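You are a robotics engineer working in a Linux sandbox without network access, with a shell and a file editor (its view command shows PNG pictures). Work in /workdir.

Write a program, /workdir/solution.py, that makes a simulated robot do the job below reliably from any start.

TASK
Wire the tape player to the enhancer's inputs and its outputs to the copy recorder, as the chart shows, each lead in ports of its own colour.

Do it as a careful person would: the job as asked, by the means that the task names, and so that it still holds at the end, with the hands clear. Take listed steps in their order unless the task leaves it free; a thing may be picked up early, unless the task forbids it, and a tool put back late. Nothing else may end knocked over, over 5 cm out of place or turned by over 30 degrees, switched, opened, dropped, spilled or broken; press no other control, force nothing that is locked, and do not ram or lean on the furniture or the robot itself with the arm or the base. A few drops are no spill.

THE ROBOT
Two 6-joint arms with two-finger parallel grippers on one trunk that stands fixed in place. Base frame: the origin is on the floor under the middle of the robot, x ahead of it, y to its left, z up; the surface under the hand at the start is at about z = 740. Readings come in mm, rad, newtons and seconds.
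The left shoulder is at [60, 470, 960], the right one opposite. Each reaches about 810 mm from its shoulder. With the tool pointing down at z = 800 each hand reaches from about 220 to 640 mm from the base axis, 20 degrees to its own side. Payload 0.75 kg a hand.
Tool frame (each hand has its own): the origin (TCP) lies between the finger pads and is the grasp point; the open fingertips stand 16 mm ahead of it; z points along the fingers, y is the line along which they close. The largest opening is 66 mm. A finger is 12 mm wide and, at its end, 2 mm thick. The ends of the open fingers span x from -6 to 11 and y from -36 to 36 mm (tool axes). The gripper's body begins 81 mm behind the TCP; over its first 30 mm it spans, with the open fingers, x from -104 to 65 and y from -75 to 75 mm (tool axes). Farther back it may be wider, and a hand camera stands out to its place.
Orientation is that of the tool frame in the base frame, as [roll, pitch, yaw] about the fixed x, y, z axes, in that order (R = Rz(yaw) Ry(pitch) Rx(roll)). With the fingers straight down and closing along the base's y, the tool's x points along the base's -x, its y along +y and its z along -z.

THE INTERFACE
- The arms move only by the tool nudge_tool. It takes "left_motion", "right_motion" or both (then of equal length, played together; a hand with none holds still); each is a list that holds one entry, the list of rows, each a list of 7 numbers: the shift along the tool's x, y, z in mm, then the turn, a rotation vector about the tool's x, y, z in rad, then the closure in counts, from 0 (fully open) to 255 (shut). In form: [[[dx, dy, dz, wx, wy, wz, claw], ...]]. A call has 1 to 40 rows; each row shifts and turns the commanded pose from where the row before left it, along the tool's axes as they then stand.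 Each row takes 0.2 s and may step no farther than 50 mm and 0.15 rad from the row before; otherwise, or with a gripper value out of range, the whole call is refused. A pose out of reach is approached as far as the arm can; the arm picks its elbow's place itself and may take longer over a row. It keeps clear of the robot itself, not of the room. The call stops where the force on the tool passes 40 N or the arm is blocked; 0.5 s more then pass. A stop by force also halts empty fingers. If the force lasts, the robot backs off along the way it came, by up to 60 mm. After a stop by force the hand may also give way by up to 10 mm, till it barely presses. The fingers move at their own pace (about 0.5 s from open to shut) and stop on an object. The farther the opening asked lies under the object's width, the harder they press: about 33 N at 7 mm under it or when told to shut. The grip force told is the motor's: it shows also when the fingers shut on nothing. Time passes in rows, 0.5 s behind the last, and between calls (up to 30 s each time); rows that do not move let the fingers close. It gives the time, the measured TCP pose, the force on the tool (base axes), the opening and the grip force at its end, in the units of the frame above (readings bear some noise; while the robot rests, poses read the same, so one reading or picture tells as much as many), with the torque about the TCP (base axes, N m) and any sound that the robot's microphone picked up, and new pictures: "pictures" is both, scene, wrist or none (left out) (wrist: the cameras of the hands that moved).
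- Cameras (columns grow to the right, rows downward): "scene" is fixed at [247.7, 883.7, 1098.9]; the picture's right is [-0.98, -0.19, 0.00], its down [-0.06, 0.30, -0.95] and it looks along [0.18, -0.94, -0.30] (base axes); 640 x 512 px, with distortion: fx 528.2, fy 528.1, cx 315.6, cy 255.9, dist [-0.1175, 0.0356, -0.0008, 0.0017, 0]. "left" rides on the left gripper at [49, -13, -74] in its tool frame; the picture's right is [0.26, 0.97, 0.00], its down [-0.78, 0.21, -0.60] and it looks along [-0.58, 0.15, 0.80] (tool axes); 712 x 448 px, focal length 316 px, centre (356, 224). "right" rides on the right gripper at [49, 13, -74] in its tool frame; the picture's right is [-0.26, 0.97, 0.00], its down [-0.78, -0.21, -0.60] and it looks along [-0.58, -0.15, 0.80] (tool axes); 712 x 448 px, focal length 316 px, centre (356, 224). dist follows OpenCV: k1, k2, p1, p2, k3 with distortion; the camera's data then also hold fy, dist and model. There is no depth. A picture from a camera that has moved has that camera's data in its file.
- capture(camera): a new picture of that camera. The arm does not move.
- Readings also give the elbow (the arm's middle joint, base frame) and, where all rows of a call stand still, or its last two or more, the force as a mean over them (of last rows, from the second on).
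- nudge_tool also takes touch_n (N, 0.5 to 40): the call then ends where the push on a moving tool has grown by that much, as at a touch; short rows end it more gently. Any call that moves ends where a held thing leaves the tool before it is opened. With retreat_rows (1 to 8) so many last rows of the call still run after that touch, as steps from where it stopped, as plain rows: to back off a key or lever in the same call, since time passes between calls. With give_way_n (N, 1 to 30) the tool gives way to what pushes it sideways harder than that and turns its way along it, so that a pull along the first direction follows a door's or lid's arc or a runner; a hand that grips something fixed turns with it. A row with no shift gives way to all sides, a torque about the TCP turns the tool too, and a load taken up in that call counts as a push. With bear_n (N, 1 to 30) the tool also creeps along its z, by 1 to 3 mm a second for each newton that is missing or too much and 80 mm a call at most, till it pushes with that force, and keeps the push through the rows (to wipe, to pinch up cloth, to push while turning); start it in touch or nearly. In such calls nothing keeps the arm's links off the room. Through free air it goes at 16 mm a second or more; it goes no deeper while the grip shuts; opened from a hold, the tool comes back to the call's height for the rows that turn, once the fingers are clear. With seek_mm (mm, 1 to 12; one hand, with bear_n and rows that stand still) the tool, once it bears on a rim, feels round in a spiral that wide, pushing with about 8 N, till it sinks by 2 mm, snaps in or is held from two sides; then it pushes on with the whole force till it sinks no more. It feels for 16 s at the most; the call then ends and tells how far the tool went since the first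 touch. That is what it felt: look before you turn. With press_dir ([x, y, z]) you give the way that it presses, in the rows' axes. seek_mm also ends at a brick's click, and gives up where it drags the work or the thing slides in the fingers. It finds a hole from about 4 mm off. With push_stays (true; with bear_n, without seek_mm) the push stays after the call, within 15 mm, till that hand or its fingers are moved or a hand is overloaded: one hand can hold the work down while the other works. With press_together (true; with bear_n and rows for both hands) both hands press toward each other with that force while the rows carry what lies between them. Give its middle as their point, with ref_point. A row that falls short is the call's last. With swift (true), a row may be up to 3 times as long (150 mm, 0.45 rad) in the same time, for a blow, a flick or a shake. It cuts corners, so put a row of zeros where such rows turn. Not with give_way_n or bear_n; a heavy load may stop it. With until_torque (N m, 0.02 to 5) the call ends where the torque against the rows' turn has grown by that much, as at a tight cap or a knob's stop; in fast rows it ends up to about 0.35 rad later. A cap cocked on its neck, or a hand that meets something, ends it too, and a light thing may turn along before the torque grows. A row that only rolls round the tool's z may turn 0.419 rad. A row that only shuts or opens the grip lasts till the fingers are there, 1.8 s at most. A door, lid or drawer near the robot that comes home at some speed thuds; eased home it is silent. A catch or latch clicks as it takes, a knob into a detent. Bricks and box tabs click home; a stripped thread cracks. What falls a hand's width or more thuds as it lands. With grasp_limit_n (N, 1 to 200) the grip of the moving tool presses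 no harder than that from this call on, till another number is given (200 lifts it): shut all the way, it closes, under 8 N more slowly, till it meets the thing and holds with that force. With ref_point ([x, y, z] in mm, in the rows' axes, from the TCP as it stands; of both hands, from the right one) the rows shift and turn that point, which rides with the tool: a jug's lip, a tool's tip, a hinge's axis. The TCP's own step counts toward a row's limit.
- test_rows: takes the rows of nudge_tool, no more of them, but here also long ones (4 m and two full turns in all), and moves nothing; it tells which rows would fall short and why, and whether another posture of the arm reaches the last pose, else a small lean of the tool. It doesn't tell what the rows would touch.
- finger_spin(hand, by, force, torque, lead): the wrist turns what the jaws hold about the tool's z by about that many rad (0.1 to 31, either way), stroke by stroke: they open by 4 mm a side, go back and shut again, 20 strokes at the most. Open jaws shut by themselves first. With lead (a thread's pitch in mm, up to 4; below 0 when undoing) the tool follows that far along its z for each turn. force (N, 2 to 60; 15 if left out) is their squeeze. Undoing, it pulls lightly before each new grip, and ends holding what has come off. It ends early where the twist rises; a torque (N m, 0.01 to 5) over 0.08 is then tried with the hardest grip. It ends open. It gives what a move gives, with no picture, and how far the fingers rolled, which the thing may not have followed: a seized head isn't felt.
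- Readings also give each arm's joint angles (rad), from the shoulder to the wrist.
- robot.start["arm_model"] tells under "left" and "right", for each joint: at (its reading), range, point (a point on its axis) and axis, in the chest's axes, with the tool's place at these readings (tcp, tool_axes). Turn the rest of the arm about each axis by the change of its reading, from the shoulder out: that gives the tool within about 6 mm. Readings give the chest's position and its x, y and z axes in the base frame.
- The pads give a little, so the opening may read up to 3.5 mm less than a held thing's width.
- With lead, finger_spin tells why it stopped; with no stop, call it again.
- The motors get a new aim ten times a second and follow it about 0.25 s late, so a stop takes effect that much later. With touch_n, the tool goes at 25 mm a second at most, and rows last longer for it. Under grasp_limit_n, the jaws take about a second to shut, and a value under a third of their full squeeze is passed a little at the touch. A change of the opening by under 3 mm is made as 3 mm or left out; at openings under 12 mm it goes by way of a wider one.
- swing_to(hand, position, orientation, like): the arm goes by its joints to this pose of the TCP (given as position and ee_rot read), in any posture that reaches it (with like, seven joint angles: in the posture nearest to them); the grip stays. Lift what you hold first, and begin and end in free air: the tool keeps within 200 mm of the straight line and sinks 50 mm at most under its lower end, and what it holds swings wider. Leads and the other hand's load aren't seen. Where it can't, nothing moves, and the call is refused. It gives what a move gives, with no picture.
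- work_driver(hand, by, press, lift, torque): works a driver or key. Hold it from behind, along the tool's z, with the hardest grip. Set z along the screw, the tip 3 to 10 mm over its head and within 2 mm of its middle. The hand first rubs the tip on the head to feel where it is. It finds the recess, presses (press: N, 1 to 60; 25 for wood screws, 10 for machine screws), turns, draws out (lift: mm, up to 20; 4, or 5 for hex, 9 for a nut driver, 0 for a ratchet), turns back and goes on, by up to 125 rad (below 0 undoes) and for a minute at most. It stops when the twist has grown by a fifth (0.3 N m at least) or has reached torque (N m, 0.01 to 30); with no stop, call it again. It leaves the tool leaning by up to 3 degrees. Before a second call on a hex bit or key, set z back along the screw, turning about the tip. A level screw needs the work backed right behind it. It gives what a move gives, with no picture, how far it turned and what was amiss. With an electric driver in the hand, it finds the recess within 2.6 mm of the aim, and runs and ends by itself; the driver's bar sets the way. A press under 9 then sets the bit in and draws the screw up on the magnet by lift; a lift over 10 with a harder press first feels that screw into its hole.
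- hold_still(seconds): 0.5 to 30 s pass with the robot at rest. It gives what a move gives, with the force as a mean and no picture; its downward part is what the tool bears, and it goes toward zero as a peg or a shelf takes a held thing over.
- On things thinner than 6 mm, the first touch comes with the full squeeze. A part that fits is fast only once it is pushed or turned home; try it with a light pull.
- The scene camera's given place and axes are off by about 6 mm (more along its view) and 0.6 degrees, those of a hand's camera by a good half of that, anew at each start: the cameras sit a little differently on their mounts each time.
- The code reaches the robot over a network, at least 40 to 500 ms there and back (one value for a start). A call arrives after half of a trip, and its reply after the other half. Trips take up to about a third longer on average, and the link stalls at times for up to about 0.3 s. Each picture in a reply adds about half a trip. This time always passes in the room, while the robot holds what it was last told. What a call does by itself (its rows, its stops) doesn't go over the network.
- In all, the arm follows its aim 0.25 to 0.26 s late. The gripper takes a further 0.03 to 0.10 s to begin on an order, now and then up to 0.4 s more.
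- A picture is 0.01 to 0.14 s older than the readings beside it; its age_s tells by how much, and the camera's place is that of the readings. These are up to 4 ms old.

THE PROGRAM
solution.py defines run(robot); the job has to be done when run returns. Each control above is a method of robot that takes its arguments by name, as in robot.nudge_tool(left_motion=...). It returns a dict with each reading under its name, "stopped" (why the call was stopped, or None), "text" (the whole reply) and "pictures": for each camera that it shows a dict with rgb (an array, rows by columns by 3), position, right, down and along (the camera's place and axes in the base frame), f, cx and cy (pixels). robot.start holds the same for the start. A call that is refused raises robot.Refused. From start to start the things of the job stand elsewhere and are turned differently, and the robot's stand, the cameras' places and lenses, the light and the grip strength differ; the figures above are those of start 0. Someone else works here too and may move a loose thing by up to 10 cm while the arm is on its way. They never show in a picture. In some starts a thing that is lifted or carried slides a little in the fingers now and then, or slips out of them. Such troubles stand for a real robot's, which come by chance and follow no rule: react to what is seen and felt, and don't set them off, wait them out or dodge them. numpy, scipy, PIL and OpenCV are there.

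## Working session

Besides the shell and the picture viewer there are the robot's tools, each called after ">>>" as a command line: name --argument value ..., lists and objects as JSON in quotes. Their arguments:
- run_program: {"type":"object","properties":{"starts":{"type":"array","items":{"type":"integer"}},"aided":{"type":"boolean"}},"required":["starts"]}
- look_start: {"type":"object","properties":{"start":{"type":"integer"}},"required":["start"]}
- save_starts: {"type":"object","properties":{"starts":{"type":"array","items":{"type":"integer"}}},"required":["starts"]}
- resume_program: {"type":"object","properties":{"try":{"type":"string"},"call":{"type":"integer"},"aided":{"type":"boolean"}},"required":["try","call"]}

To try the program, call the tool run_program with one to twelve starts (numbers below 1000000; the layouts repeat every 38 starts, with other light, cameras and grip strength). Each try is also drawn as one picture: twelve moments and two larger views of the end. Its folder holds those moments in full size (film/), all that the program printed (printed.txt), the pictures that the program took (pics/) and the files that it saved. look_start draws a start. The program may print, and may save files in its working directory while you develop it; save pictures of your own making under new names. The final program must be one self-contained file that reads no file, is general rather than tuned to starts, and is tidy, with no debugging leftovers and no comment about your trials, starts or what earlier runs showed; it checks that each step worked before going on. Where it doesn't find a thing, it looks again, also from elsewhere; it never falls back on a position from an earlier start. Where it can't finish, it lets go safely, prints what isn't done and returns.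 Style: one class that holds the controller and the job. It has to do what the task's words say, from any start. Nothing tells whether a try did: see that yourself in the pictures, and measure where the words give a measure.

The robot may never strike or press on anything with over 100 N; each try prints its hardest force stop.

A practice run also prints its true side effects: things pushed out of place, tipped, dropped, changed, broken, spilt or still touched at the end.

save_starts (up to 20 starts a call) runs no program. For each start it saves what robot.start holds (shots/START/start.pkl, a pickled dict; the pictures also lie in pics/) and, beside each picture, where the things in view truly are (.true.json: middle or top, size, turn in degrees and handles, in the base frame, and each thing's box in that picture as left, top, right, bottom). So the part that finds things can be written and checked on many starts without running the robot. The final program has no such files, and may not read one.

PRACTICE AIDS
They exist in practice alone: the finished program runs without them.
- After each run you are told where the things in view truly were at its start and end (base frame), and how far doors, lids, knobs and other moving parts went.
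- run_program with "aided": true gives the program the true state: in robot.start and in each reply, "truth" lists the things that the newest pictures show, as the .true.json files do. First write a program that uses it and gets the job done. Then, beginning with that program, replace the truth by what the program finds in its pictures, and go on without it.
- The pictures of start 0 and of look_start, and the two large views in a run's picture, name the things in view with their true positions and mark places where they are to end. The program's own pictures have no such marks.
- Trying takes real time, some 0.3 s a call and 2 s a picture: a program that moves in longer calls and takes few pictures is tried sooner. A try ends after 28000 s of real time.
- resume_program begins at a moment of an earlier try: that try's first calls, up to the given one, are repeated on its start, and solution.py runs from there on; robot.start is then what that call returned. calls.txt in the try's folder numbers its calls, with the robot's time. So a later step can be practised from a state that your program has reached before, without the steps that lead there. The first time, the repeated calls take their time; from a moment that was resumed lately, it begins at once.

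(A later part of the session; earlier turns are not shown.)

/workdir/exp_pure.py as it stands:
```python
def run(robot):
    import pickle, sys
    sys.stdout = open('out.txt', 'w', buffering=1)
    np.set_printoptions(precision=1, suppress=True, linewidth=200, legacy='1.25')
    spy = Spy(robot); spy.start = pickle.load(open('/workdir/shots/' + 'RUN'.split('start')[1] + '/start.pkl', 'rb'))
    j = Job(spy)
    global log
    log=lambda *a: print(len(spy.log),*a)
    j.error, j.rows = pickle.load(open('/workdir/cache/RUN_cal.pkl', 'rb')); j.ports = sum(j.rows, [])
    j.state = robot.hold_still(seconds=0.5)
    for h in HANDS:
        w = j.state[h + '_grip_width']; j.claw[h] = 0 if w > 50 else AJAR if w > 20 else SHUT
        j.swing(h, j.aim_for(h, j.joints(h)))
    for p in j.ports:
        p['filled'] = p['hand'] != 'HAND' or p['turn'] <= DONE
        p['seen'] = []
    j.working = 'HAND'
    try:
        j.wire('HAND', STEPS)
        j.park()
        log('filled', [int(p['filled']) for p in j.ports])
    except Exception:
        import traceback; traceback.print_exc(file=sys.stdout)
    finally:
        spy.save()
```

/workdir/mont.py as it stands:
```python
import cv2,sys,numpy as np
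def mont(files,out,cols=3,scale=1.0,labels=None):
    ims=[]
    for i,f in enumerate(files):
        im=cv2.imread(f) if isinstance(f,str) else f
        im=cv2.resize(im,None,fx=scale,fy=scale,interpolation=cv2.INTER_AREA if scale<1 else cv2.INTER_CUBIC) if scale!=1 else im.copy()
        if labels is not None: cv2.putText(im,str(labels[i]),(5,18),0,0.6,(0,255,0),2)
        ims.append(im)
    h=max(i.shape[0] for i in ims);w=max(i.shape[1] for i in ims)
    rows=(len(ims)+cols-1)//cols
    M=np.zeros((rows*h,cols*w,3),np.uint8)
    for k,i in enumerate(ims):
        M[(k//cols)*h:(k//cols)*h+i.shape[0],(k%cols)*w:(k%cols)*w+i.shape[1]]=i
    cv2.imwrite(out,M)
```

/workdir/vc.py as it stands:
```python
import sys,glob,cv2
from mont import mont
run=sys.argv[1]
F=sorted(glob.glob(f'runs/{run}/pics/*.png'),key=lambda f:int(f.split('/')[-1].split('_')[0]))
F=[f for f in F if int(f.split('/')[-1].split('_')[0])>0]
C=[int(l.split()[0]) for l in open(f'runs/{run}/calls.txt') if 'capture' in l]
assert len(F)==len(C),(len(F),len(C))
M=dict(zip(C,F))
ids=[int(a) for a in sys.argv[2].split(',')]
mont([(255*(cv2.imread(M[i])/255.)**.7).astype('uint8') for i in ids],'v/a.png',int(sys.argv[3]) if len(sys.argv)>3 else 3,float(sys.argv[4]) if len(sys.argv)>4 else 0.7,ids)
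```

```bash
cd /workdir; sed -n 700,1060p job.py
```

```text
            self.error[hand] = error
        for port, place in zip(ports, x[24:].reshape(-1, 3)):
            port['place'] = place
        self.fit = misfit(x)[:3 * len(seen)].reshape(-1, 3)

    def map_ports(self):
        """Finds the four rows of ports, from left to right, in the pictures taken so far."""
        self.error = {hand: np.zeros(12) for hand in HANDS}
        sightings = self.sightings(self.views)
        own = {hand: self.cluster([s for s in sightings if s['view']['hand'] == hand], 42) for hand in HANDS}
        if not all(own.values()):
            return False
        self.adjust(own['left'] + own['right'], (30, 20, 10, 5, 3, 3))
        swings = np.radians(np.arange(-6, 6.1, 0.25))
        turned = {}
        for hand, side in HANDS.items():
            pivot = SHOULDER * [1, side, 1]
            turned[hand] = pivot + np.array([p['place'] - pivot for p in own[hand]]) @ turn(2, side * swings)
        alike = np.array([[a['colour'] == b['colour'] for b in own['right']] for a in own['left']])
        apart = np.linalg.norm(turned['left'][:, None, :, None] - turned['right'][None, :, None], axis=-1)
        votes = (alike * np.exp(-(apart / 20) ** 2)).sum((2, 3)) - 60 * np.add.outer(swings ** 2, swings ** 2)
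        for hand, best in zip(HANDS, np.unravel_index(votes.argmax(), votes.shape)):
            self.error[hand][0] += swings[best]
        for radius in (35, 22):
            ports = self.cluster(self.sightings(self.views), radius)
            self.adjust(ports, (10, 5, 3, 3))
        ports = [port for i, port in enumerate(ports)
                 if all(np.linalg.norm(port['place'] - better['place']) > DISC for better in ports[:i])]
        ports.sort(key=lambda port: -port['place'][1])
        rows = []
        for middle in ports:
            gaps = [np.linalg.norm(port['place'] - middle['place']) for port in ports]
            row = [port for port, gap in zip(ports, gaps) if gap < 1.15 * PITCH]
            if sorted(port['colour'] for port in row) == sorted(COLOURS) and row[1] is middle:
                rows.append(row)
        if len(rows) != 4:
            return False
        self.rows, self.ports = rows, sum(rows, [])
        self.orient_ports()
        return True

    def orient_ports(self):
        """Gives each port its side, its axis and its turn: the decks' come first, then the enhancer's from the outside in."""
        for number, row in enumerate(self.rows):
            for i, port in enumerate(row):
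                port['hand'], port['turn'] = 'left' if number < 2 else 'right', (0, 1 + i, 3 - i, 0)[number]
                port['axis'] = -UP if number in (1, 2) else unit(np.cross(row[0]['place'] - row[2]['place'], UP))

    def anchor(self, port):
        """The place of the other port of the same lead, if that is filled."""
        return next((other['place'] for other in self.ports
                     if other['filled'] and (other['hand'], other['colour']) == (port['hand'], port['colour'])), None)

    def refine(self):
        """Fits the calibration and the ports anew to all pictures so far."""
        sightings = self.sightings(self.views)
        for port in self.ports:
            port['seen'] = [s for s in sightings if s['colour'] == port['colour']
                            and np.linalg.norm(np.cross(port['place'] - s['origin'], s['ray'])) < 15
                            and np.linalg.norm(port['place'] - s['place']) < 10 + 0.1 * s['distance']]
        self.adjust(self.ports, (8, 4, 2.5, 2.5))
        self.orient_ports()

    def chart(self, views, earlier=None):
        """A plan of the table in millimetres: how red, yellow, white and dark it is, and whether and how well it was seen."""
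        grid = np.dstack([np.indices(CHART_SIZE).transpose(1, 2, 0) + CHART_CORNER, np.full(CHART_SIZE, LYING)])
        chart = np.zeros(CHART_SIZE + (6,), np.float32) if earlier is None else earlier.copy()
        corners = np.array([(x, y, z) for x in (-1, 1) for y in (-1, 1) for z in (-1, 1)])
        for view in views:
            origin, axes = self.camera(view)
            offset, turned = self.mount(view['hand'])
            free = np.ones(view['rgb'].shape[:2], np.float32)
            free[[0, -1]] = free[:, [0, -1]] = 0
            for side in (-1, 1):
                local = (finger_corners(side, view['opening']).reshape(-1, 3) - offset) @ turned
                outline = local[:, :2] / np.maximum(local[:, 2:], 5) * view['focal'] + view['centre']
                cv2.fillConvexPoly(free, cv2.convexHull(np.int32(outline)), 0)
            local = (grid - origin) @ axes
            pixels = local[..., :2] / np.maximum(local[..., 2:], 1) * view['focal'] + view['centre']
            seen = np.uint8(sample(cv2.erode(free, np.ones((7, 7), np.uint8)), pixels) > 0.99)
            for middle, box_axes, half in self.obstacles():
                points = middle + corners * half @ box_axes.T
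                stretch = (origin[2] - LYING) / np.maximum(origin[2] - np.maximum(points[:, 2:], LYING), 10)
                shadow = (origin + stretch * (points - origin))[:, :2] - CHART_CORNER
                cv2.fillConvexPoly(seen, cv2.convexHull(np.int32(shadow[:, ::-1])), 0)
            if seen.sum() < 2000:
                continue
            image = cv2.GaussianBlur(view['rgb'].astype(np.float32), (0, 0), 0.6) + 3
            distance = np.linalg.norm(local, axis=2)
            sharpness = seen * (origin[2] - LYING) / distance ** 2
            logs = np.log(sample(image, pixels))
            r, g, b = np.moveaxis(logs - np.median(logs[sharpness > 0.35 * sharpness.max()], 0), 2, 0)
            tints = np.dstack([ramp(r - g, 0.25, 0.6) * ramp(r, -0.5, -0.1),
                               ramp(g - b, 0.3, 0.8) * ramp(g - r, -0.3, -0.1) * ramp(g, -0.1, 0.25),
                               ramp(b, 0.45, 0.85) * ramp(g - r, 0.02, 0.14)]).astype(np.float32) * seen[..., None]
            tints = cv2.morphologyEx(tints, cv2.MORPH_TOPHAT, np.ones((23, 23), np.uint8))
            sharpness *= ramp(cv2.distanceTransform(seen, cv2.DIST_L2, 3), 0, 25)
            better = sharpness > chart[..., 5]
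            chart[better] = np.dstack([tints, ramp(-r, 0.1, 0.7), seen, sharpness])[better]
        return chart

    def settle(self, hand, goal, before, tolerance, point, axis):
        """Comes to a posture again and again from one side, correcting the aim till a point of the tool is in line."""
        way = np.where(goal > before, 1, -1)
        back = -way * np.maximum(np.abs(goal - before), BACKLASH)
        lead = self.aim_for(hand, goal, way) - goal
        for trial in range(9):
            q = goal if trial else (goal + before) / 2
            if not self.play(hand, q + lead + np.outer([1, 1, 0.55, 0.2, 0], back)):
                return False
            places, axes = forward(hand, [q, self.joints(hand)])
            miss = np.subtract(*(places + axes @ point))
            log('   settle', miss)
            if np.linalg.norm(miss) > 35:
                return False
            if trial and np.linalg.norm(np.cross(miss, axis)) < tolerance * (1 + trial / 8) and abs(miss @ axis) < 2.5:
                return True
            lead += (q - self.joints(hand)) * (0.5 if trial else 0.9)
        return True

    def set_claw(self, hand, claw):
        """Moves the fingers and tells the opening at which they stop."""
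        self.claw[hand] = claw
        self.nudge(hand, [[0] * 6 + [claw]] * 2)
        return self.state[hand + '_grip_width']

    def grasp_pose(self, plug, lean, roll):
        """The pose in which the fingertips touch the table on both sides of a plug, and how it then sits in them."""
        axes = attitude(np.degrees(plug['heading']), lean, roll)
        tips = np.vstack([finger_corners(side, 22)[0] for side in (-1, 1)])
        depth = (plug['place'][2] - TABLE + (tips @ axes[2]).min() - 3 * axes[2, 0]) / axes[2, 2]
        held = dict(colour=plug['colour'], middle=np.array([3, 0, depth]), axis=np.r_[direction(plug['heading']), 0] @ axes)
        return plug['place'] - axes @ held['middle'], axes, held

    def seat_pose(self, held, port, swivel, gap):
        """The pose that holds a plug in line with a port, its tip a gap before it."""
        def frame(axis, side):
            normal = unit(np.cross(axis, side))
            return np.array([axis, np.cross(normal, axis), normal]).T

        side = spin(np.radians(swivel) * port['axis']) @ [0, -1 if port['axis'][2] else 1, 0]
        axes = frame(port['axis'], side) @ frame(held['axis'], [0, 1, 0]).T
        return port['place'] - (gap + TIP) * port['axis'] - axes @ held['middle'], axes

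    def ease(self, hand, poses, opening, margin=2):
        """Rates poses by the room about the hand and the bend of the joints; None if one cannot be taken."""
        postures = [self.solve(hand, *pose) for pose in poses]
        if any(q is None for q in postures):
            return None
        postures = np.array(postures)
        room = self.clearance(hand, postures, opening, self.obstacles()).min()
        if room < margin - 3 or np.ptp(postures, axis=0).max() > 2:
            return None
        bend = (5 * min(postures[:, 4].min(), 0.7) + 4 * min(postures[:, 2].min(), 0.8)
                - 5 * max(np.abs(postures[:, 5]).max() - 2.8, 0))
        return dict(rating=min(room, 10) / 4 + 1.5 * min(room - margin, 0) + bend, hand=hand, postures=postures)

    def plan_seating(self, hand, held, port, start):
        """The best swivel of the hand about a port's axis."""
        plans = []
        for swivel in range(-70, 71, 5) if port['axis'][2] else range(-30, 31, 10):
            plan = self.ease(hand, [self.seat_pose(held, port, swivel, gap) for gap in (-13, 30)], 20)
            if plan:
                cost = abs(swivel) / 25 + 0.3 * np.abs(plan['postures'][0] - start).max()
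                plans.append(dict(plan, rating=plan['rating'] - cost, swivel=swivel))
        return best_of(plans)

    def seatings(self, port):
        """The hands and leans of the grasp that suit a port even if the plug slips, rated against the best of them."""
        plug, leans, options = dict(colour=port['colour'], place=LYING * UP, heading=0), np.arange(17, 48, 5), []
        for hand in HANDS:
            plans = [self.plan_seating(hand, self.grasp_pose(plug, lean, 0)[2], port, PARKED) for lean in leans]
            ratings = np.convolve([plan['rating'] if plan else -1 for plan in plans], np.ones(3) / 3, 'valid')
            cost = 1.5 * (hand != port['hand']) + 1.2 * port['tries'].count(hand)
            options += [dict(plan, rating=rating - cost - abs(lean - 36) / 30, lean=lean)
                        for plan, rating, lean in zip(plans[1:], ratings, leans[1:]) if plan]
        options = [dict(option, rating=option['rating'] - best_of(options)['rating']) for option in options]
        return [option for option in options if option['rating'] > -3 - port['tries'].count('shift')]

    def grasps(self, hand, thing, leans, rolls, skews=(0,)):
        """The ways in which a hand can take a plug or a piece of cable; fingers set askew turn it in line as they shut."""
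        for lean, roll, skew in product(leans, rolls, skews):
            place, axes, held = self.grasp_pose(dict(thing, heading=thing['heading'] + np.radians(skew)), lean, roll)
            plan = self.ease(hand, [(place + rise * UP, axes) for rise in (-3, 18, 38, 60)], 29, 7 if thing['behind'] else 1)
            if plan:
                yield dict(plan, rating=plan['rating'] - abs(roll) / 4 - abs(skew) / 10, thing=thing, lean=lean, roll=roll,
                           held=held, direct=False, skew=skew)

    def plan_direct(self, plug, seatings):
        """The best grasp for taking a plug straight to its port."""
        return best_of(dict(grasp, direct=True, rating=grasp['rating'] + seating['rating']
                            - 0.3 * np.abs(grasp['postures'][0] - seating['postures'][0]).max())
                       for seating in seatings
                       for grasp in self.grasps(seating['hand'], plug, [seating['lean']], (0, -7, 7), SKEWS))

    def inspect(self, hand, held):
        """Measures in a picture how the plug sits in the fingers; None if it is not there."""
        view = self.look(hand)
        offset, turned = self.mount(hand)
        across = np.cross(held['axis'], [0, 1, 0])
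        middle, axis, contrast = fit_plug(
            view, held['colour'], (held['middle'] - offset) @ turned, held['axis'] @ turned,
            np.array([3 * held['axis'], 2 * across, [0, 1.5, 0]]) @ turned, np.array([0.14 * across, [0, 0.03, 0]]) @ turned)
        log('  inspect', len(self.views), offset + turned @ middle, np.degrees(np.arcsin(turned @ axis))[1:], round(float(contrast), 2), self.state[hand + '_grip_width'])
        if contrast < 0.48 or self.state[hand + '_grip_width'] < 7:
            return None
        squared = np.array([1, 0.25, 1])
        return dict(held, middle=(offset + turned @ middle) * squared, axis=unit(turned @ axis * squared))

    def find_hole(self, view, port):
        """Where a close picture shows the hole of a port; None if it is hidden."""
        origin, axes = self.camera(view)
        steps = np.arange(-7, 7.1, 0.2)
        places = port['place'] + np.stack(np.meshgrid(steps, steps), -1).reshape(-1, 2) @ basis(port['axis'])[:, :2].T
        ring = direction(np.linspace(0, 2 * np.pi, 12, endpoint=False)) @ basis(port['axis'])[:, :2].T
        local = (places[:, None] + np.vstack([0.9 * ring, 3.2 * ring]) - origin) @ axes
        red = sample(cv2.GaussianBlur(view['rgb'][..., 0].astype(np.float32), (0, 0), 0.8),
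                     local[..., :2] / local[..., 2:] * view['focal'] + view['centre'])
        depth = (red[:, 12:].min(1) - red[:, :12].max(1)) / (red[:, 12:].mean(1) + 10)
        if depth.max() < 0.25:
            return None
        return places[depth > 0.8 * depth.max()].mean(0)

    def find_plug(self, hand, plug):
        """Finds a plug again from close by, and aims a little aside if a finger would land on another; None if it is gone."""
        chart = self.chart([self.look_down(hand, plug['place'], np.degrees(plug['heading']))])
        near = [other for other in find_plugs(chart, 0.72) if other['colour'] == plug['colour']
                and np.linalg.norm(other['place'] - plug['place']) < 15 and np.cos(other['heading'] - plug['heading']) > 0.8]
        log(' near', len(self.views), [(p['place'] - plug['place'], round(np.degrees(p['heading'] - plug['heading'])), round(float(p['score']), 2), round(float(crowding(chart, p)), 3)) for p in near])
        aims = [(dict(other, place=other['place'] + shift * np.r_[direction(other['heading'] + np.pi / 2), 0]), shift)
                for other in near[:1] for shift in (-5, -2.5, 0, 2.5, 5)]
        log('  dodge', [round(float(crowding(chart, aim, 4) + abs(shift) / 200), 3) for aim, shift in aims])
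        return best_of(dict(aim, rating=-crowding(chart, aim, 4) - abs(shift) / 200) for aim, shift in aims)

    def find_cable(self, hand, piece):
        """Finds a free piece of cable again in a picture taken along it from close by; None if there is none."""
        chart = self.chart([self.look_down(hand, piece['place'], np.degrees(piece['heading']))])
        near = [dict(other, rating=-np.linalg.norm(other['place'] - piece['place']) - 300 * crowding(chart, other))
                for other in find_pieces(chart, piece['colour'])
                if np.linalg.norm(other['place'] - piece['place']) < 25 and np.cos(other['heading'] - piece['heading']) > 0.8]
        log(' near cable', len(self.views), [(p['place'] - piece['place'], round(np.degrees(p['heading'] - piece['heading'])), round(p['rating'])) for p in near])
        return best_of(other for other in near if other['rating'] > -45)

    def pick(self, hand, thing, lean, roll):
        """Takes a plug, or a piece of cable that may arch off the table, and tells how it should sit in the fingers."""
        thing = (self.find_cable if thing['behind'] else self.find_plug)(hand, thing)
        grasp = thing and best_of(self.grasps(hand, thing, [lean], (roll, roll - 4, roll + 4), SKEWS))
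        if not grasp:
            return None
        log('  grasp', round(grasp['rating'], 1), 'roll', grasp['roll'], 'skew', grasp['skew'], grasp['postures'][0])
        low, over, high, top = grasp['postures']
        held, floor = grasp['held'], forward(hand, low)[0][2]
        self.claw[hand] = AJAR
        if not (self.travel(hand, top) and self.settle(hand, over, high, 1.2, held['middle'], UP)):
            return None
        sink = (low - over) / 21
        drop = forward(hand, self.joints(hand))[0][2] - floor
        self.play(hand, self.aim[hand] + np.outer([0.4, 0.7, 0.9, 1], sink * drop))
        short = forward(hand, self.joints(hand))[0][2] - floor
        log('  down', round(short - 3, 1), self.state[hand + '_contact_force'])
        if short < 10:
            self.play(hand, [self.aim[hand] - sink * np.clip(short, 0, 7)])
            for rise in (0, 14, 27) if thing['behind'] else (0,):
                if rise:
                    self.glide(hand, [low - (rise + 3) * sink], 12)
                width = self.set_claw(hand, SHUT)
                log('  shut', self.state[hand + '_contact_force'], 'width', width, 'at', round(forward(hand, self.joints(hand))[0][2] - floor - 3, 1))
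                if 0.7 < width < 6 if thing['behind'] else 8.5 < width < 13:
                    break
                self.set_claw(hand, AJAR)
        self.source = over, top
        self.glide(hand, [top], 20)
        return held if self.claw[hand] == SHUT else None

    def hoist(self, hand, held):
        """Lifts the plug high over its own cable, so that leads lying across that slide off."""
        place, axes = forward(hand, self.joints(hand))
        self.travel(hand, self.shift_to(hand, self.joints(hand), place + 110 * UP - 50 * axes @ held['axis']), held, 20)

    def push(self, hand, held, port, swivel):
        """Brings the pin to the hole and pushes along its axis, harder step by step; tells whether it snapped in."""
        def posture(depth):
            return self.solve(hand, *self.seat_pose(held, port, swivel, -depth))

        def reached():
            place, axes = forward(hand, self.joints(hand))
            return (place + axes @ tip - port['place']) @ basis(port['axis'])

        tip = held['middle'] + TIP * held['axis']
        away, near, home = (posture(depth) for depth in (-24, -4, 14))
        if away is None or near is None or home is None or not self.settle(hand, near, away, 0.7, tip, port['axis']):
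            return False
        start, step = self.aim[hand], (home - near) / 18
        places, axes = forward(hand, near + np.vstack([np.zeros(6), 1e-5 * np.eye(6)]))
        tips = places + axes @ tip
        newton = (tips[1:] - tips[0]) @ port['axis'] / 1e-5 / STIFFNESS
        self.play(hand, start + np.outer([2, 4, 6, 8], step))
        depth, entered, self.snapped = 4, False, False
        for forces in ((2, 4, 7, 10, 13, 16, 19, 22, 25), (11, 16, 22, 28), (11, 16, 22, 28)):
            trail = [reached()]
            for force in forces:
                depth = np.clip(reached()[2] + 2, depth, 13)
                going = self.play(hand, np.linspace(self.aim[hand], start + (depth + 4) * step + force * newton, 4)[1:])
                entered |= force == 10 and reached()[2] > 7.5
                trail.append(round(reached()[2], 1))
                if self.snapped or not going or force >= 7 and reached()[2] < np.interp(force, (7, 13, 25), (3, 6.5, 8.5)):
                    break
            log('  push', trail, reached(), force, self.state[hand + '_contact_force'], extra(self.state))
            self.play(hand, np.linspace(self.aim[hand], start + (min(reached()[2], 14) + 4) * step, 4)[1:])
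            if self.snapped or not entered:
                break
            self.set_claw(hand, AJAR)
            if self.set_claw(hand, SHUT) < 7:
                break
        if not self.snapped:
            self.play(hand, np.linspace(self.aim[hand], start + away - near, 5)[1:])
        return self.snapped

    def present(self, hand, held, port):
        """Holds the plug before its port and looks at both; tells how the plug sits, the hand's swivel and the hole."""
        for gap, aside in ((23, 3), (38, 6)):
            plan = held and self.plan_seating(hand, held, port, self.joints(hand))
            log(' seating', plan and (round(plan['rating'], 1), plan['swivel']))
            if not plan:
                return None, None, None
            place, axes = self.seat_pose(held, port, plan['swivel'], gap)
            self.travel(hand, self.solve(hand, place - HANDS[hand] * aside * axes[:, 1], axes), held, 25)
            held = self.inspect(hand, held)
            hole = self.find_hole(self.views[-1], port)
            log('  hole', None if hole is None else (hole - port['place']) @ basis(port['axis']))
            if hole is not None:
                break
        return held, plan['swivel'], hole

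    def insert(self, hand, held, port):
        """Carries the plug to its port, pushes it home and lets go."""
        held = self.inspect(hand, held)
        toward_hand = np.array([-1., 0., 0.]) if port['axis'][2] else UP
        face = np.c_[toward_hand, np.cross(port['axis'], toward_hand)]
        for attempt, offset in enumerate(((0.5, 0), (1.2, 0), (0.3, 1.5), (0.3, -1.5), (2.1, 0), (-1, 0))):
            held, swivel, hole = self.present(hand, held, port)
            if held is None or hole is None and attempt:
                return False
            place = (port['place'] if hole is None else hole) + face @ offset
            if self.push(hand, held, dict(port, place=place), swivel):
                port['filled'] = True
                self.set_claw(hand, AJAR)
                place, axes = forward(hand, self.joints(hand))
                self.glide(hand, [self.shift_to(hand, self.joints(hand), place - back * axes[:, 2] + rise * UP)
                                  for back, rise in ((35, 0), (70, 15))], 20)
                return True
        return False

    def hemmed_in(self, places):
        """How deep places lie in the strips before the devices, where cables will come to hang."""
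        depths = []
        player, enhancer, recorder = self.devices()
        for row, width, depth in ((player, 110, 100), (player, 150, 45), (enhancer, 180, 105),
                                  (recorder, 150, 45), (recorder, 110, 100)):
            middle, axes = row_frame(row)
            local = (places[..., :2] - middle[:2]) @ axes[:2, :2]
```

```bash
cd /workdir; sed -n 1060,1406p job.py
```

```text
            local = (places[..., :2] - middle[:2]) @ axes[:2, :2]
            depths.append(np.minimum(local[..., 0] + depth, width - np.abs(local[..., 1])))
        return np.max(depths, 0)

    def open_table(self, hand):
        """A grid of places on the table before a hand's deck and the enhancer."""
        x, y, _ = self.rows[0 if hand == 'left' else 3][1]['place']
        return patch(np.arange(max(NEAREST, x - 235), x - 60, 15), y + HANDS[hand] * np.arange(-380, 171, 15))

    def clutter(self, chart, thing, places):
        """How ill places suit a thing that is to be laid there: close to leads, to the devices or to the stand."""
        tints = chart[..., :3].max(2)
        cv2.circle(tints, np.int32(thing['place'][:2] - CHART_CORNER)[::-1].tolist(), 20, 0, -1)
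        bare = cv2.distanceTransform(np.uint8((tints < 0.3) & (chart[..., 4] > 0)), cv2.DIST_L2, 3)
        return (np.maximum(self.hemmed_in(places) + 25, 0) + np.maximum(NEAREST - places[:, 0], 0)
                - np.minimum(on_chart(bare, places), 35)) / 8

    def spots(self, chart, plug, plugs, seatings):
        """Ways to lay a plug down with its cable at ease, clear of other leads and in reach, and how it will come to rest."""
        port, side = plug['port'], HANDS[plug['port']['hand']]
        places, anchor = self.open_table(port['hand']), self.anchor(port)
        costs = np.linalg.norm(places - plug['place'][:2], axis=1) / 60 + self.clutter(chart, plug, places)
        outward = places - (plug['cable'][:40][-1] if anchor is None else anchor[:2] - [60, 0])
        if anchor is not None:
            span = np.linalg.norm(places - anchor[:2], axis=1)
            costs += np.maximum(span - 0.85 * CABLE, 0) / 2 + np.maximum(0.67 * CABLE - span, 0) / 5
        courses = places[:, None] - unit(outward)[:, None] * np.arange(-20, 181, 20)[:, None]
        for other in plugs:
            if other['colour'] != plug['colour']:
                gaps = np.linalg.norm(courses[:, :, None] - tail(other, 230)[::10], axis=3).min((1, 2))
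                costs += (4 if other['port'] and other['port']['turn'] < port['turn'] else 1) * ramp(-gaps, -45, -15)
        natural = np.radians(90 * side * (-1 if port['axis'][2] else 1))
        choices = []
        for heading in natural + np.radians(range(-90, 91, 18)):
            bends = (np.arctan2(outward[:, 1], outward[:, 0]) - heading + np.pi) % (2 * np.pi) - np.pi
            rests = heading + 0.35 * bends
            bending = np.abs(bends) / 2 + (anchor is not None) * 5 * np.maximum(np.abs(bends) - 0.5, 0)
            spans = {hand: np.linalg.norm(places - 120 * direction(rests) - SHOULDER[:2] * [1, sign], axis=1)
                     for hand, sign in HANDS.items()}
            reaching = np.min([np.maximum(spans[seating['hand']] - 555, 0) / 8 - seating['rating'] for seating in seatings],
                              0, initial=20)
            turning = abs(heading - natural) - np.cos(heading - plug['heading'])
            choices += [(cost, *place, heading, rest)
                        for cost, place, rest in zip(costs + bending + reaching + turning, places, rests)]
        for cost, x, y, heading, rest in sorted(choices):
            yield dict(colour=plug['colour'], place=np.array([x, y, LYING]), heading=rest, behind=0, cost=cost), heading

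    def release(self, hand, low, high, held=None):
        """Lowers what the hand holds onto the table, lets go and rises."""
        self.travel(hand, high, held, 25)
        self.glide(hand, [low], 12)
        self.set_claw(hand, AJAR)
        self.glide(hand, [high], 20)

    def put_down(self, step, held, chart, plugs):
        """Lays a plug down on a spot from which it can best be taken straight to its port."""
        hand, thing, plug = (step[key] for key in ('hand', 'thing', 'plug'))
        seatings, anchor, options = self.seatings(plug['port']), self.anchor(plug['port']), []
        for spot, heading in self.spots(chart, plug, plugs, seatings):
            if options and (len(options) > 50 or 8.5 - spot['cost'] < best_of(options)['rating']):
                break
            swerve = heading - plug['heading']
            hold = spot['place'] + turn(2, swerve) @ (thing['place'] - plug['place'])
            if anchor is not None and np.linalg.norm(hold - anchor) > 0.9 * (CABLE - thing['behind']):
                continue
            place, axes, _ = self.grasp_pose(dict(thing, place=hold, heading=thing['heading'] + swerve), step['lean'], 0)
            laying = self.ease(hand, [(place + rise * UP, axes) for rise in (5, 50)], 29, 6)
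            if laying:
                plan = self.plan_direct(spot, seatings)
                options.append(dict(laying, rating=(plan['rating'] if plan else -3) - spot['cost'], spot=spot, heading=heading, plan=plan))
        if not options:
            return self.release(hand, *self.source, held)
        best = best_of(options)
        log(' spot', round(best['spot']['cost'], 1), best['plan'] and (best['plan']['hand'], round(best['plan']['rating'], 1)), best['spot']['place'], round(np.degrees(best['heading'])), round(np.degrees(best['spot']['heading'])), len(options))
        self.laid.append(best['spot']['place'])
        return self.release(hand, *best['postures'], held)

    def relocate(self, device, views):
        """Moves the ports of a device that has been shifted to where the pictures show their discs."""
        discs = self.cluster([dict(s, place=s['origin'] + s['ray'] * (PORT_HEIGHT - s['origin'][2]) / s['ray'][2])
                              for s in self.sightings(views)], 4)
        others = [port for port in self.ports if not any(port is own for own in device)]
        pairs = [(port['place'], disc['place']) for port, disc in product(device, discs)
                 if port['colour'] == disc['colour'] and np.linalg.norm(port['place'] - disc['place']) < 130
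                 and all(np.linalg.norm(other['place'] - disc['place']) > 30 for other in others)]
        if not pairs:
            return
        old, new = np.moveaxis(pairs, 1, 0)
        alike = np.linalg.norm((new - old)[:, None] - (new - old), axis=2) < 18
        chosen = alike[np.argmax(alike.sum(1) - np.linalg.norm(new - old, axis=1) / 200)]
        old, new = old[chosen], new[chosen]
        log('  relocate', new - old)
        if np.abs(new - old).max() > 3:
            arms = old - old.mean(0), new - new.mean(0)
            angle = np.arctan2(np.cross(*arms)[:, 2].sum(), np.sum(arms[0] * arms[1]) + 1)
            for port in device:
                port['place'] = new.mean(0) + turn(2, angle) @ (port['place'] - old.mean(0))
            self.orient_ports()

    def shows_hole(self, view, port):
        hole = self.find_hole(view, port)
        return hole is not None and np.linalg.norm(hole - port['place']) < 3

    def check_row(self, row, thorough):
        """Looks whether a row of ports is still in its place, and whether any that was filled shows its hole."""
        hand, views = row[0]['hand'], []
        for heading in (-15, 25, -55):
            tries = (self.look_at(hand, row[1]['place'], distance, HANDS[hand] * heading, 25, 0.5)
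                     for distance in (220, 270, 320))
            views += islice(filter(None, tries), 1)
            if not thorough and any(self.shows_hole(view, port) for view, port in product(views, row)):
                break
        else:
            self.relocate(next(device for device in self.devices() if any(port is row[0] for port in device)), views)
        log('  check', len(self.views), len(views), [(int(port['filled']), int(any(self.shows_hole(view, port) for view in views))) for port in row])
        for port in row:
            port['filled'] = port['filled'] and not any(self.shows_hole(view, port) for view in views)

    def misses(self, thing):
        """How often nothing could be taken from where a plug or a piece of cable seems to lie."""
        return sum(np.linalg.norm((thing['place'] - place)[:2]) < (25 if thing['behind'] else 8) for place in self.missed)

    def loose_plugs(self, hand, chart):
        """The plugs lying before the devices, each with the course of its cable and how far that lies to this hand's side."""
        ahead, divide, _ = self.on_table(hand, 0, 0)
        plugs = [plug for plug in find_plugs(chart) if plug['place'][0] < ahead + 40 and self.misses(plug) < 3]
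        for plug in plugs:
            cable = plug['cable'] = trace(chart, plug)
            onward = unit(cable[-1] - plug['place'][:2])
            middle = cable[36] if len(cable) > 36 else cable[-1] + 3.5 * (36 - len(cable)) * onward
            plug['port'], plug['side'] = None, HANDS[hand] * (middle[1] - divide)
            plug['outer'] = HANDS[hand] * (plug['place'][1] - middle[1]) > 0
        plugs = [plug for plug in plugs if len(plug['cable']) > 3]
        log('plugs', len(self.views), ' '.join('%s(%d,%d,%d;%d,%d;%.2f)' % (p['colour'][0], *p['place'][:2], np.degrees(p['heading']), len(p['cable']), p['side'], crowding(chart, p)) for p in plugs))
        return plugs

    def allot(self, hand, plugs):
        """Gives an open port to each plug whose lead belongs on this hand's side."""
        def belongs(plug):
            if anchor is not None and np.linalg.norm(plug['place'] - anchor) > CABLE + 60:
                return False
            cable = plug['cable']
            astray = anchor is not None and np.linalg.norm(cable[-1] - anchor[:2]) + 5 * len(cable) > CABLE + 200
            return alone or plug['side'] > -20 and not astray

        for colour in COLOURS:
            ports = [port for port in self.ports if port['colour'] == colour and not port['filled']]
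            alone = all(port['hand'] == hand for port in ports) and not self.unchecked
            ports = sorted((port for port in ports if port['hand'] == hand), key=lambda port: port['turn'])
            anchor = self.anchor(dict(hand=hand, colour=colour))
            own = sorted((plug for plug in plugs if plug['colour'] == colour and belongs(plug)),
                         key=lambda plug: (self.misses(plug) > 1, -plug['side']))[:len(ports)]
            own.sort(key=lambda plug: -HANDS[hand] * plug['place'][1])
            if len(own) == 1 < len(ports) and not own[0]['outer']:
                ports = ports[1:]
            for plug, port in zip(own, ports):
                plug['port'] = port
        return plugs

    def find_leads(self, hand):
        """A chart of this hand's side and the loose plugs in it; looks closer as long as some are missing."""
        wanted = sum(not port['filled'] for port in self.ports if port['hand'] == hand)
        chart = self.chart(self.sweep(hand))
        plugs = self.allot(hand, self.loose_plugs(hand, chart))
        places = [self.on_table(hand, *place) for place in product((95, 235), (-110, 40, 190, 340, 490))]
        square = patch(range(-60, 61, 10), range(-90, 91, 10))
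        while places and sum(self.misses(plug) < 2 for plug in plugs if plug['port']) < wanted:
            places.sort(key=lambda place: -np.sqrt(on_chart(chart, place[:2] + square)[:, 5]).mean())
            chart = self.chart([self.look_down(hand, places.pop(), -45 * HANDS[hand], 250)], chart)
            plugs = self.allot(hand, self.loose_plugs(hand, chart))
        return chart, plugs

    def plan_lift(self, chart, things, port):
        """The best way for either hand to take one of some plugs or pieces of cable, just to lay it elsewhere."""
        plans = []
        for hand, thing in product(HANDS, things):
            cost = thing['cost'] + 60 * crowding(chart, thing) + 5 * self.misses(thing) + 1.5 * (hand != port['hand'])
            upright, leans, rolls = ((0, (0, -15, 15), (0, -10, 10)) if thing['behind']
                                     else (15, range(-20, 41, 10), range(-28, 29, 7)))
            plans += [dict(grasp, rating=grasp['rating'] - cost - abs(grasp['lean'] - upright) / 30)
                      for grasp in self.grasps(hand, thing, leans, rolls)]
        return best_of(plans)

    def plan_shift(self, chart, plug):
        """The best way to take a plug, or else the cable close behind it."""
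        things, cable = [dict(plug, cost=0)], plug['cable']
        for step in range(3, min(len(cable) - 2, 26), 2):
            toward = cable[step - 2] - cable[step + 2]
            if self.hemmed_in(cable[step]) < 60:
                things.append(dict(colour=plug['colour'], place=np.r_[cable[step], TABLE + 2], behind=23 + 5 * step,
                                   heading=np.arctan2(toward[1], toward[0]), cost=4.6 + step / 8))
        return self.plan_lift(chart, things, plug['port'])

    def next_step(self, chart, plugs, due):
        """The best thing to do next: clear a plug out of the way, seat one, or lay one so that it can be seated."""
        for plug in plugs:
            plug['due'] = any(plug['port'] is port for port in due)
            laid = any(np.linalg.norm(plug['place'] - place) <= 30 for place in self.laid)
            plug['hemmed'] = self.hemmed_in(plug['place']) > 0 and not laid
        blocks = [(upper, lower) for upper, lower in product(plugs, plugs) if lower['due']
                  and (upper['due'] or lower['port']['turn'] and len(upper['port']['tries']) < 2)
                  and lies_on(chart, upper, lower)]
        if blocks:
            log('blocks', [(a['colour'], a['place'], b['colour'], b['place']) for a, b in blocks])
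        steps = []
        for plug in plugs:
            port, plan, crowded = plug['port'], None, crowding(chart, plug)
            shifts = port['tries'].count('shift')
            last = not (plug['hemmed'] and sum(other['hemmed'] for other in plugs) > 1)
            if plug['due'] and last and (crowded < 0.03 or shifts > 1) and self.misses(plug) < 2:
                plan = self.plan_direct(plug, self.seatings(port))
            if plan and plan['rating'] > 2.5 - shifts:
                plan['rating'] += 8 - 60 * crowded
            elif plug['due'] or plug['hemmed'] or any(plug is upper for upper, _ in blocks):
                plan = self.plan_shift(chart, plug)
            else:
                continue
            if plan:
                bonus = 30 * plug['hemmed'] - 20 * any(plug is lower for _, lower in blocks) - 6 * len(port['tries'])
                steps.append(dict(plan, rating=plan['rating'] + bonus, plug=plug))
        return best_of(steps)

    def take_step(self, step, chart, plugs):
        """Picks a plug up, and seats it or lays it down again."""
        hand, thing, plug, port = step['hand'], step['thing'], step['plug'], step['plug']['port']
        log('plan', hand, port['colour'], 'enh' if port['axis'][2] else 'deck', step['plug']['place'], round(step['rating'], 1), 'behind', thing['behind'], step['lean'], step['roll'], 'direct' if step['direct'] else 'shift')
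        port['tries'].append(hand if step['direct'] else 'shift' if plug['due'] else 'clear')
        held = self.pick(hand, thing, step['lean'], step['roll'])
        if held is None:
            self.missed.append(thing['place'])
            return
        if step['direct'] or not (thing['behind'] or plug['hemmed']):
            self.hoist(hand, held)
        if not (step['direct'] and self.insert(hand, held, port)) and self.state[hand + '_grip_width'] > 0.7:
            self.put_down(step, held, chart, plugs)

    def plan_drag(self, chart, plan, port, other_end):
        """Postures for laying a piece of cable down so that the lead's loose end is dragged onto the open table."""
        piece, places, anchor = plan['thing'], self.open_table(port['hand']), self.anchor(port)
        course = max((trace(chart, dict(piece, heading=piece['heading'] + flip)) for flip in (0, np.pi)),
                     key=lambda course: np.linalg.norm(course[-1] - other_end[:2]))
        end, onward = course[-1], np.arctan2(*(course[0] - piece['place'][:2])[::-1])
        if anchor is not None:
            stretch = np.linalg.norm(places - anchor[:2], axis=1) - np.linalg.norm((piece['place'] - anchor)[:2])
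            places = places[np.abs(stretch) < 20]
        if not places.size:
            return None
        drags = np.clip(np.linalg.norm(places - end, axis=1) - 4.5 * len(course), 0, 130)
        costs = (np.linalg.norm(places - piece['place'][:2], axis=1) / 60 - drags / 12 + self.clutter(chart, piece, places)
                 + self.clutter(chart, piece, end + drags[:, None] * unit(places - end)))
        swerves = np.linspace(-1.2, 1.2, 7)
        for goal in places[np.argsort(costs)[:60]]:
            pointing = direction(onward + swerves)
            natural = unit(end - goal) + unit(goal - other_end[:2])
            awkward = self.clutter(chart, piece, goal + 100 * pointing) - 2 * pointing @ natural
            for swerve in swerves[np.argsort(awkward)[:4]]:
                laid = dict(piece, place=np.r_[goal, TABLE + 2], heading=piece['heading'] + swerve)
                place, axes, _ = self.grasp_pose(laid, plan['lean'], 0)
                laying = self.ease(plan['hand'], [(place + rise * UP, axes) for rise in (5, 50)], 29, 6)
                if laying and np.abs(laying['postures'][0] - plan['postures'][0]).max() < 2.5:
                    log('  drag end', end, len(course), 'goal', goal, round(np.degrees(onward)), round(np.degrees(swerve)))
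                    return laying['postures']
        return None

    def draw_out(self, chart, plugs, port):
        """Drags a lead whose plug cannot be found or taken onto the open table, by its cable, as near that plug as can be."""
        hand, anchor = port['hand'], self.anchor(port)
        alike = [plug for plug in plugs if plug['colour'] == port['colour'] and plug['port'] is not port]
        other_end = anchor
        if anchor is None:
            other_end = next((plug['place'] for plug in alike if plug['port']), self.on_table(hand, 200, 170))
        foreign = [tail(plug, CABLE) for plug in alike if not plug['port']]
        pieces = [dict(piece, cost=-np.linalg.norm(piece['place'] - other_end) / 12)
                  for piece in find_pieces(chart, port['colour']) if self.hemmed_in(piece['place']) < 60
                  and HANDS[hand] * (piece['place'] - self.on_table(hand, 0, 0))[1] > 0
                  and (anchor is None or np.linalg.norm(piece['place'] - anchor) > 0.42 * CABLE)
                  and all(np.linalg.norm(course - piece['place'][:2], axis=1).min() > 25 for course in foreign)]
        plan = self.plan_lift(chart, pieces, port)
        port['tries'] += ['draw'] * (1 if plan else 4)
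        if plan is None:
            return
        log('draw', plan['hand'], port['colour'], plan['thing']['place'], round(np.degrees(plan['thing']['heading'])), plan['lean'], plan['roll'], len(pieces), 'other', other_end)
        laying = self.plan_drag(chart, plan, port, other_end)
        held = None if laying is None else self.pick(plan['hand'], plan['thing'], plan['lean'], plan['roll'])
        if held is None:
            self.missed.append(plan['thing']['place'])
        else:
            self.release(plan['hand'], *laying, held)

    def due(self, hand):
        """The open ports on a hand's side whose turn it is."""
        ports = [port for port in self.ports if port['hand'] == hand and not port['filled'] and len(port['tries']) < 10]
        return [port for port in ports if port['turn'] == min(other['turn'] for other in ports)]

    def wire(self, hand, most_steps):
        """Fills the ports on this hand's side, looking them and the leads over anew before each step."""
        deck, enhancer = self.rows[:2] if hand == 'left' else self.rows[:1:-1]
        self.missed = []
        for port in deck + enhancer:
            port['tries'] = []
        for _ in range(most_steps):
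            if hand in self.unchecked or not self.due(hand):
                self.unchecked.discard(hand)
                self.check_row(deck, True)
                self.check_row(enhancer, True)
            else:
                self.check_row(enhancer if self.due(hand)[0]['turn'] else deck, False)
            due = self.due(hand)
            if not due:
                return
            chart, plugs = self.find_leads(hand)
            step = self.next_step(chart, [plug for plug in plugs if plug['port']], due)
            if step:
                self.take_step(step, chart, plugs)
            else:
                self.draw_out(chart, plugs, min(due, key=lambda port: len(port['tries'])))

    def run(self):
        """Does the job, clears the hands and tells what is not done."""
        try:
            if self.survey_ports():
                log('surveyed', len(self.views), self.ports[1]['place'], self.ports[5]['place'], self.ports[10]['place'], np.abs(self.fit[:, :2]).mean())
                nearer_first = sorted(HANDS, key=lambda hand: -HANDS[hand] * self.on_table(hand, 0, 0)[1])
                for most_steps, hand in product((18, 8), nearer_first):
                    if hand in self.unchecked or not all(port['filled'] for port in self.ports if port['hand'] == hand):
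                        self.wire(hand, most_steps)
        except Exception as trouble:
            print('The work was broken off:', repr(trouble))
            log(__import__('traceback').format_exc())
        if self.working and self.claw[self.working] == SHUT:
            self.release(self.working, *self.source)
        self.park()
        log('filled', [int(port['filled']) for port in self.ports])
        if not self.ports:
            print('Not done: the ports were not found, and no lead is plugged in.')
        for name, row in zip(ROWS, self.rows):
            for port in row:
                if not port['filled']:
                    print(f"Not done: the {port['colour']} port of {name} is empty.")


def log(*a):
    print(*a)


def extra(r):
    return [l for l in r['text'].split('\n') if not l.startswith(('t:', 'left', 'right', 'chest', 'stops'))]
```

```bash
cd /workdir; cat pure.py | head -60; cat mkp.sh; awk '{printf "%s:%s:%s ", $1, $2, substr($4,1,3)} END {print ""}' runs/057_start154/calls.txt | fold -w 4000 | cut -c1-4000 | sed -n 1,3p | tr ' ' '\n' | awk -F: '$2>440 && $2<720' | tr '\n' ' '
```

```text
import pickle,sys,glob,json,os,numpy as np,cv2
import job; from job import *
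cv2.setNumThreads(1)
np.set_printoptions(precision=1,suppress=True,linewidth=200,legacy='1.25')
job.log=lambda *a: None
class R: pass
def load(run):
    r=R(); r.start=pickle.load(open(f"shots/{run.split('start')[1]}/start.pkl",'rb')); j=Job(r)
    F=sorted(glob.glob(f'runs/{run}/pics/*.png'),key=lambda f:int(f.split('/')[-1].split('_')[0]))
    F=[f for f in F if int(f.split('/')[-1].split('_')[0])>0]
    C=[int(l.split()[0]) for l in open(f'runs/{run}/calls.txt') if 'capture' in l]
    V=[]
    for c,f in zip(C,F):
        d=json.load(open(f[:-3]+'json')); hand=f.split('_')[-1][:-4]
        off,tu=j.given_mount[hand]; A=np.array([d['right'],d['down'],d['along']]).T
        ax=A@np.linalg.inv(tu); u,_,vt=np.linalg.svd(ax); ax=u@vt
        q=inverse(hand,np.array(d['position'])-ax@off,ax)
        V.append(dict(call=c,file=f,hand=hand,reading=q,opening=66.,focal=d['f'],centre=np.array([d['cx'],d['cy']]),z=d['position'][2],along=np.array(d['along'])))
    return j,V
def fill(v,discs=False):
    v=dict(v,rgb=cv2.imread(v['file'])[...,::-1].copy())
    if discs: v['discs']=find_discs(v['rgb'],v['focal'],v['centre'])
    return v
def calibrate(j,V,run):
    p=f'cache/{run}_cal.pkl'
    if not os.path.exists(p):
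        j.views+=[fill(v,True) for v in V[:6]]
        if not j.map_ports():
            j.views+=[fill(v,True) for v in V[6:14]]; assert j.map_ports()
        j.refine(); n=len(j.views)-2
        for a,b in ((n,n+7),(n+7,n+18),(n+18,n+22)):
            j.views+=[fill(v,True) for v in V[a:b] if v['reading'] is not None and v['call']<56]; j.refine()
        pickle.dump((j.error,[[{k:v for k,v in p.items() if k!='seen'} for p in r] for r in j.rows]),open(p,'wb'))
    j.error,j.rows=pickle.load(open(p,'rb')); j.ports=sum(j.rows,[]); j.views=[]
    for p in j.ports: p['tries']=[]
def sweeps(V):
    for i in range(len(V)-3):
        if V[i]['call']>54 and abs(V[i]['z']-990)<22 and abs(V[i+1]['z']-1025)<22 and V[i+1]['along'][2]<-.7 and V[i+2]['z']>1075 and V[i+2]['call']-V[i]['call']<=6:
            yield [v for v in V[i:i+4] if v['reading'] is not None and (v['z']>1075 or v['call']<=V[i+1]['call'])]
if __name__=='__main__':
    for run in sys.argv[1:]:
        run=run.split('/')[-1]
        j,V=load(run); calibrate(j,V,run); out=[]
        for S in sweeps(V):
            ch=j.chart([fill(v) for v in S]); hand=S[0]['hand']
            plugs=j.loose_plugs(hand,ch)
            np.savez_compressed(f"cache/{run}_{S[0]['call']}.npz",c=np.uint8(ch[...,:5]*255+.5))
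            out.append(dict(call=S[0]['call'],hand=hand,plugs=plugs))
        pickle.dump(out,open(f'cache/{run}.pkl','wb')); print(run,len(out),flush=True)
#!/bin/bash
cat job.py harness.py > solution.py
sed "s/RUN/$1/g; s/'HAND'/'$2'/g; s/DONE/$3/; s/STEPS/$4/" exp_pure.py >> solution.py
python3 -m py_compile solution.py && echo ok
259:441.5:nud 260:445.8:nud 261:447.9:nud 262:449.1:nud 263:451.1:nud 264:455.3:nud 265:455.4:cap 266:457.8:nud 267:458.0:cap 268:461.0:nud 269:461.1:cap 270:463.7:nud 271:463.8:cap 272:466.0:nud 273:466.2:cap 274:474.8:nud 275:474.9:cap 276:478.3:nud 277:480.0:nud 278:481.6:nud 279:483.1:nud 280:483.9:nud 281:485.2:nud 282:487.1:nud 283:489.5:nud 284:489.6:cap 285:495.3:nud 286:495.4:cap 287:497.4:nud 288:499.1:nud 289:500.6:nud 290:501.8:nud 291:503.0:nud 292:504.3:nud 293:505.5:nud 294:506.8:nud 295:508.1:nud 296:509.3:nud 297:511.4:nud 298:516.7:nud 9:516.8:cap 300:519.3:nud 301:519.4:cap 302:522.4:nud 303:522.5:cap 304:525.1:nud 305:525.3:cap 306:527.4:nud 307:527.6:cap 308:535.2:nud 309:535.4:cap 310:538.9:nud 311:540.6:nud 312:542.2:nud 313:543.9:nud 314:545.3:nud 315:546.2:nud 316:547.4:nud 317:549.3:nud 318:551.8:nud 319:551.9:cap 320:556.6:nud 321:556.7:cap 322:559.7:nud 323:559.9:cap 324:561.9:nud 325:563.6:nud 326:565.3:nud 327:566.8:nud 328:568.0:nud 329:569.3:nud 330:570.5:nud 331:571.9:nud 332:573.2:nud 333:574.4:nud 334:575.7:nud 335:576.9:nud 336:578.2:nud 337:579.4:nud 338:580.7:nud 339:581.9:nud 340:583.2:nud 341:584.5:nud 342:585.8:nud 343:587.0:nud 344:588.3:nud 345:589.9:nud 346:591.2:nud 347:592.4:nud 348:593.7:nud 349:594.9:nud 350:597.1:nud 351:602.5:nud 352:602.6:cap 353:605.0:nud 354:605.2:cap 355:608.2:nud 356:608.3:cap 357:610.9:nud 358:611.1:cap 359:613.2:nud 360:613.4:cap 361:620.4:nud 362:620.6:cap 363:625.7:nud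 364:627.4:nud 365:629.0:nud 366:630.7:nud 367:632.4:nud 368:633.8:nud 369:634.7:nud 370:635.9:nud 371:637.8:nud 372:640.2:nud 373:640.4:cap 374:646.3:nud 375:646.5:cap 376:648.6:nud 377:650.2:nud 378:651.6:nud 379:652.9:nud 380:654.1:nud 381:655.4:nud 382:656.7:nud 383:657.9:nud 384:659.2:nud 385:660.4:nud 386:662.5:nud 387:667.9:nud 388:668.0:cap 389:670.8:nud 390:671.0:cap 391:675.4:nud 392:675.5:cap 393:679.1:nud 394:679.3:cap 395:681.7:nud 396:681.8:cap 397:685.6:nud 398:685.7:cap 399:689.0:nud 400:691.7:nud 401:691.9:cap 402:694.6:nud 403:694.8:cap 404:697.8:nud 405:697.9:cap 406:700.5:nud 407:700.7:cap 408:702.8:nud 409:703.0:cap 410:712.5:nud 411:712.6:cap 412:715.2:nud 413:716.8:nud 414:718.5:nud 415:719.9:nud 
```

```bash
cd /workdir; python3 vc.py 057_start154 319,321,323,352,388,390 3 0.75; cat harness.py; cat exp_pure.py; grep -h -A1 "push \[" runs/0[45]*/printed.txt | grep "push" | tail -40 | cut -c1-220
```

```text
class Spy:
    def __init__(s, robot):
        s.rb = robot; s.start = robot.start; s.Refused = robot.Refused; s.log = []; s.job = None
    def __getattr__(s, name):
        def call(**kw):
            assert len(s.log) < 1200, 'cap'
            r = getattr(s.rb, name)(**kw)
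            s.log.append(dict(name=name, kw=kw, r=r))
            return r
        return call
    def save(s):
        import pickle
        pickle.dump((s.start, s.log), open('log.pkl', 'wb'))


def restore(robot, run):
    import pickle, sys
    sys.stdout = open('out.txt', 'w', buffering=1)
    np.set_printoptions(precision=1, suppress=True, linewidth=200, legacy='1.25')
    s, L = pickle.load(open('/workdir/runs/' + run + '/log.pkl', 'rb'))
    spy = Spy(robot); now = spy.start; spy.start = s
    j = Job(spy)
    j.error, j.rows = pickle.load(open('/workdir/runs/' + run + '/cal.pkl', 'rb')); j.ports = sum(j.rows, [])
    for l in L[:53]:
        r = l['r']
        if 'left_joint angles' in r: j.state = r
        for h, p in r['pictures'].items(): j.keep(h, p)
    j.state = robot.hold_still(seconds=0.5)
    for h in HANDS:
        w = j.state[h + '_grip_width']; j.claw[h] = 0 if w > 50 else AJAR if w > 20 else SHUT
        j.swing(h, j.aim_for(h, j.joints(h)))
    return j, spy
def run(robot):
    import pickle, sys
    sys.stdout = open('out.txt', 'w', buffering=1)
    np.set_printoptions(precision=1, suppress=True, linewidth=200, legacy='1.25')
    spy = Spy(robot); spy.start = pickle.load(open('/workdir/shots/' + 'RUN'.split('start')[1] + '/start.pkl', 'rb'))
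    j = Job(spy)
    global log
    log=lambda *a: print(len(spy.log),*a)
    j.error, j.rows = pickle.load(open('/workdir/cache/RUN_cal.pkl', 'rb')); j.ports = sum(j.rows, [])
    j.state = robot.hold_still(seconds=0.5)
    for h in HANDS:
        w = j.state[h + '_grip_width']; j.claw[h] = 0 if w > 50 else AJAR if w > 20 else SHUT
        j.swing(h, j.aim_for(h, j.joints(h)))
    for p in j.ports:
        p['filled'] = p['hand'] != 'HAND' or p['turn'] <= DONE
        p['seen'] = []
    j.working = 'HAND'
    try:
        j.wire('HAND', STEPS)
        j.park()
        log('filled', [int(p['filled']) for p in j.ports])
    except Exception:
        import traceback; traceback.print_exc(file=sys.stdout)
    finally:
        spy.save()
```

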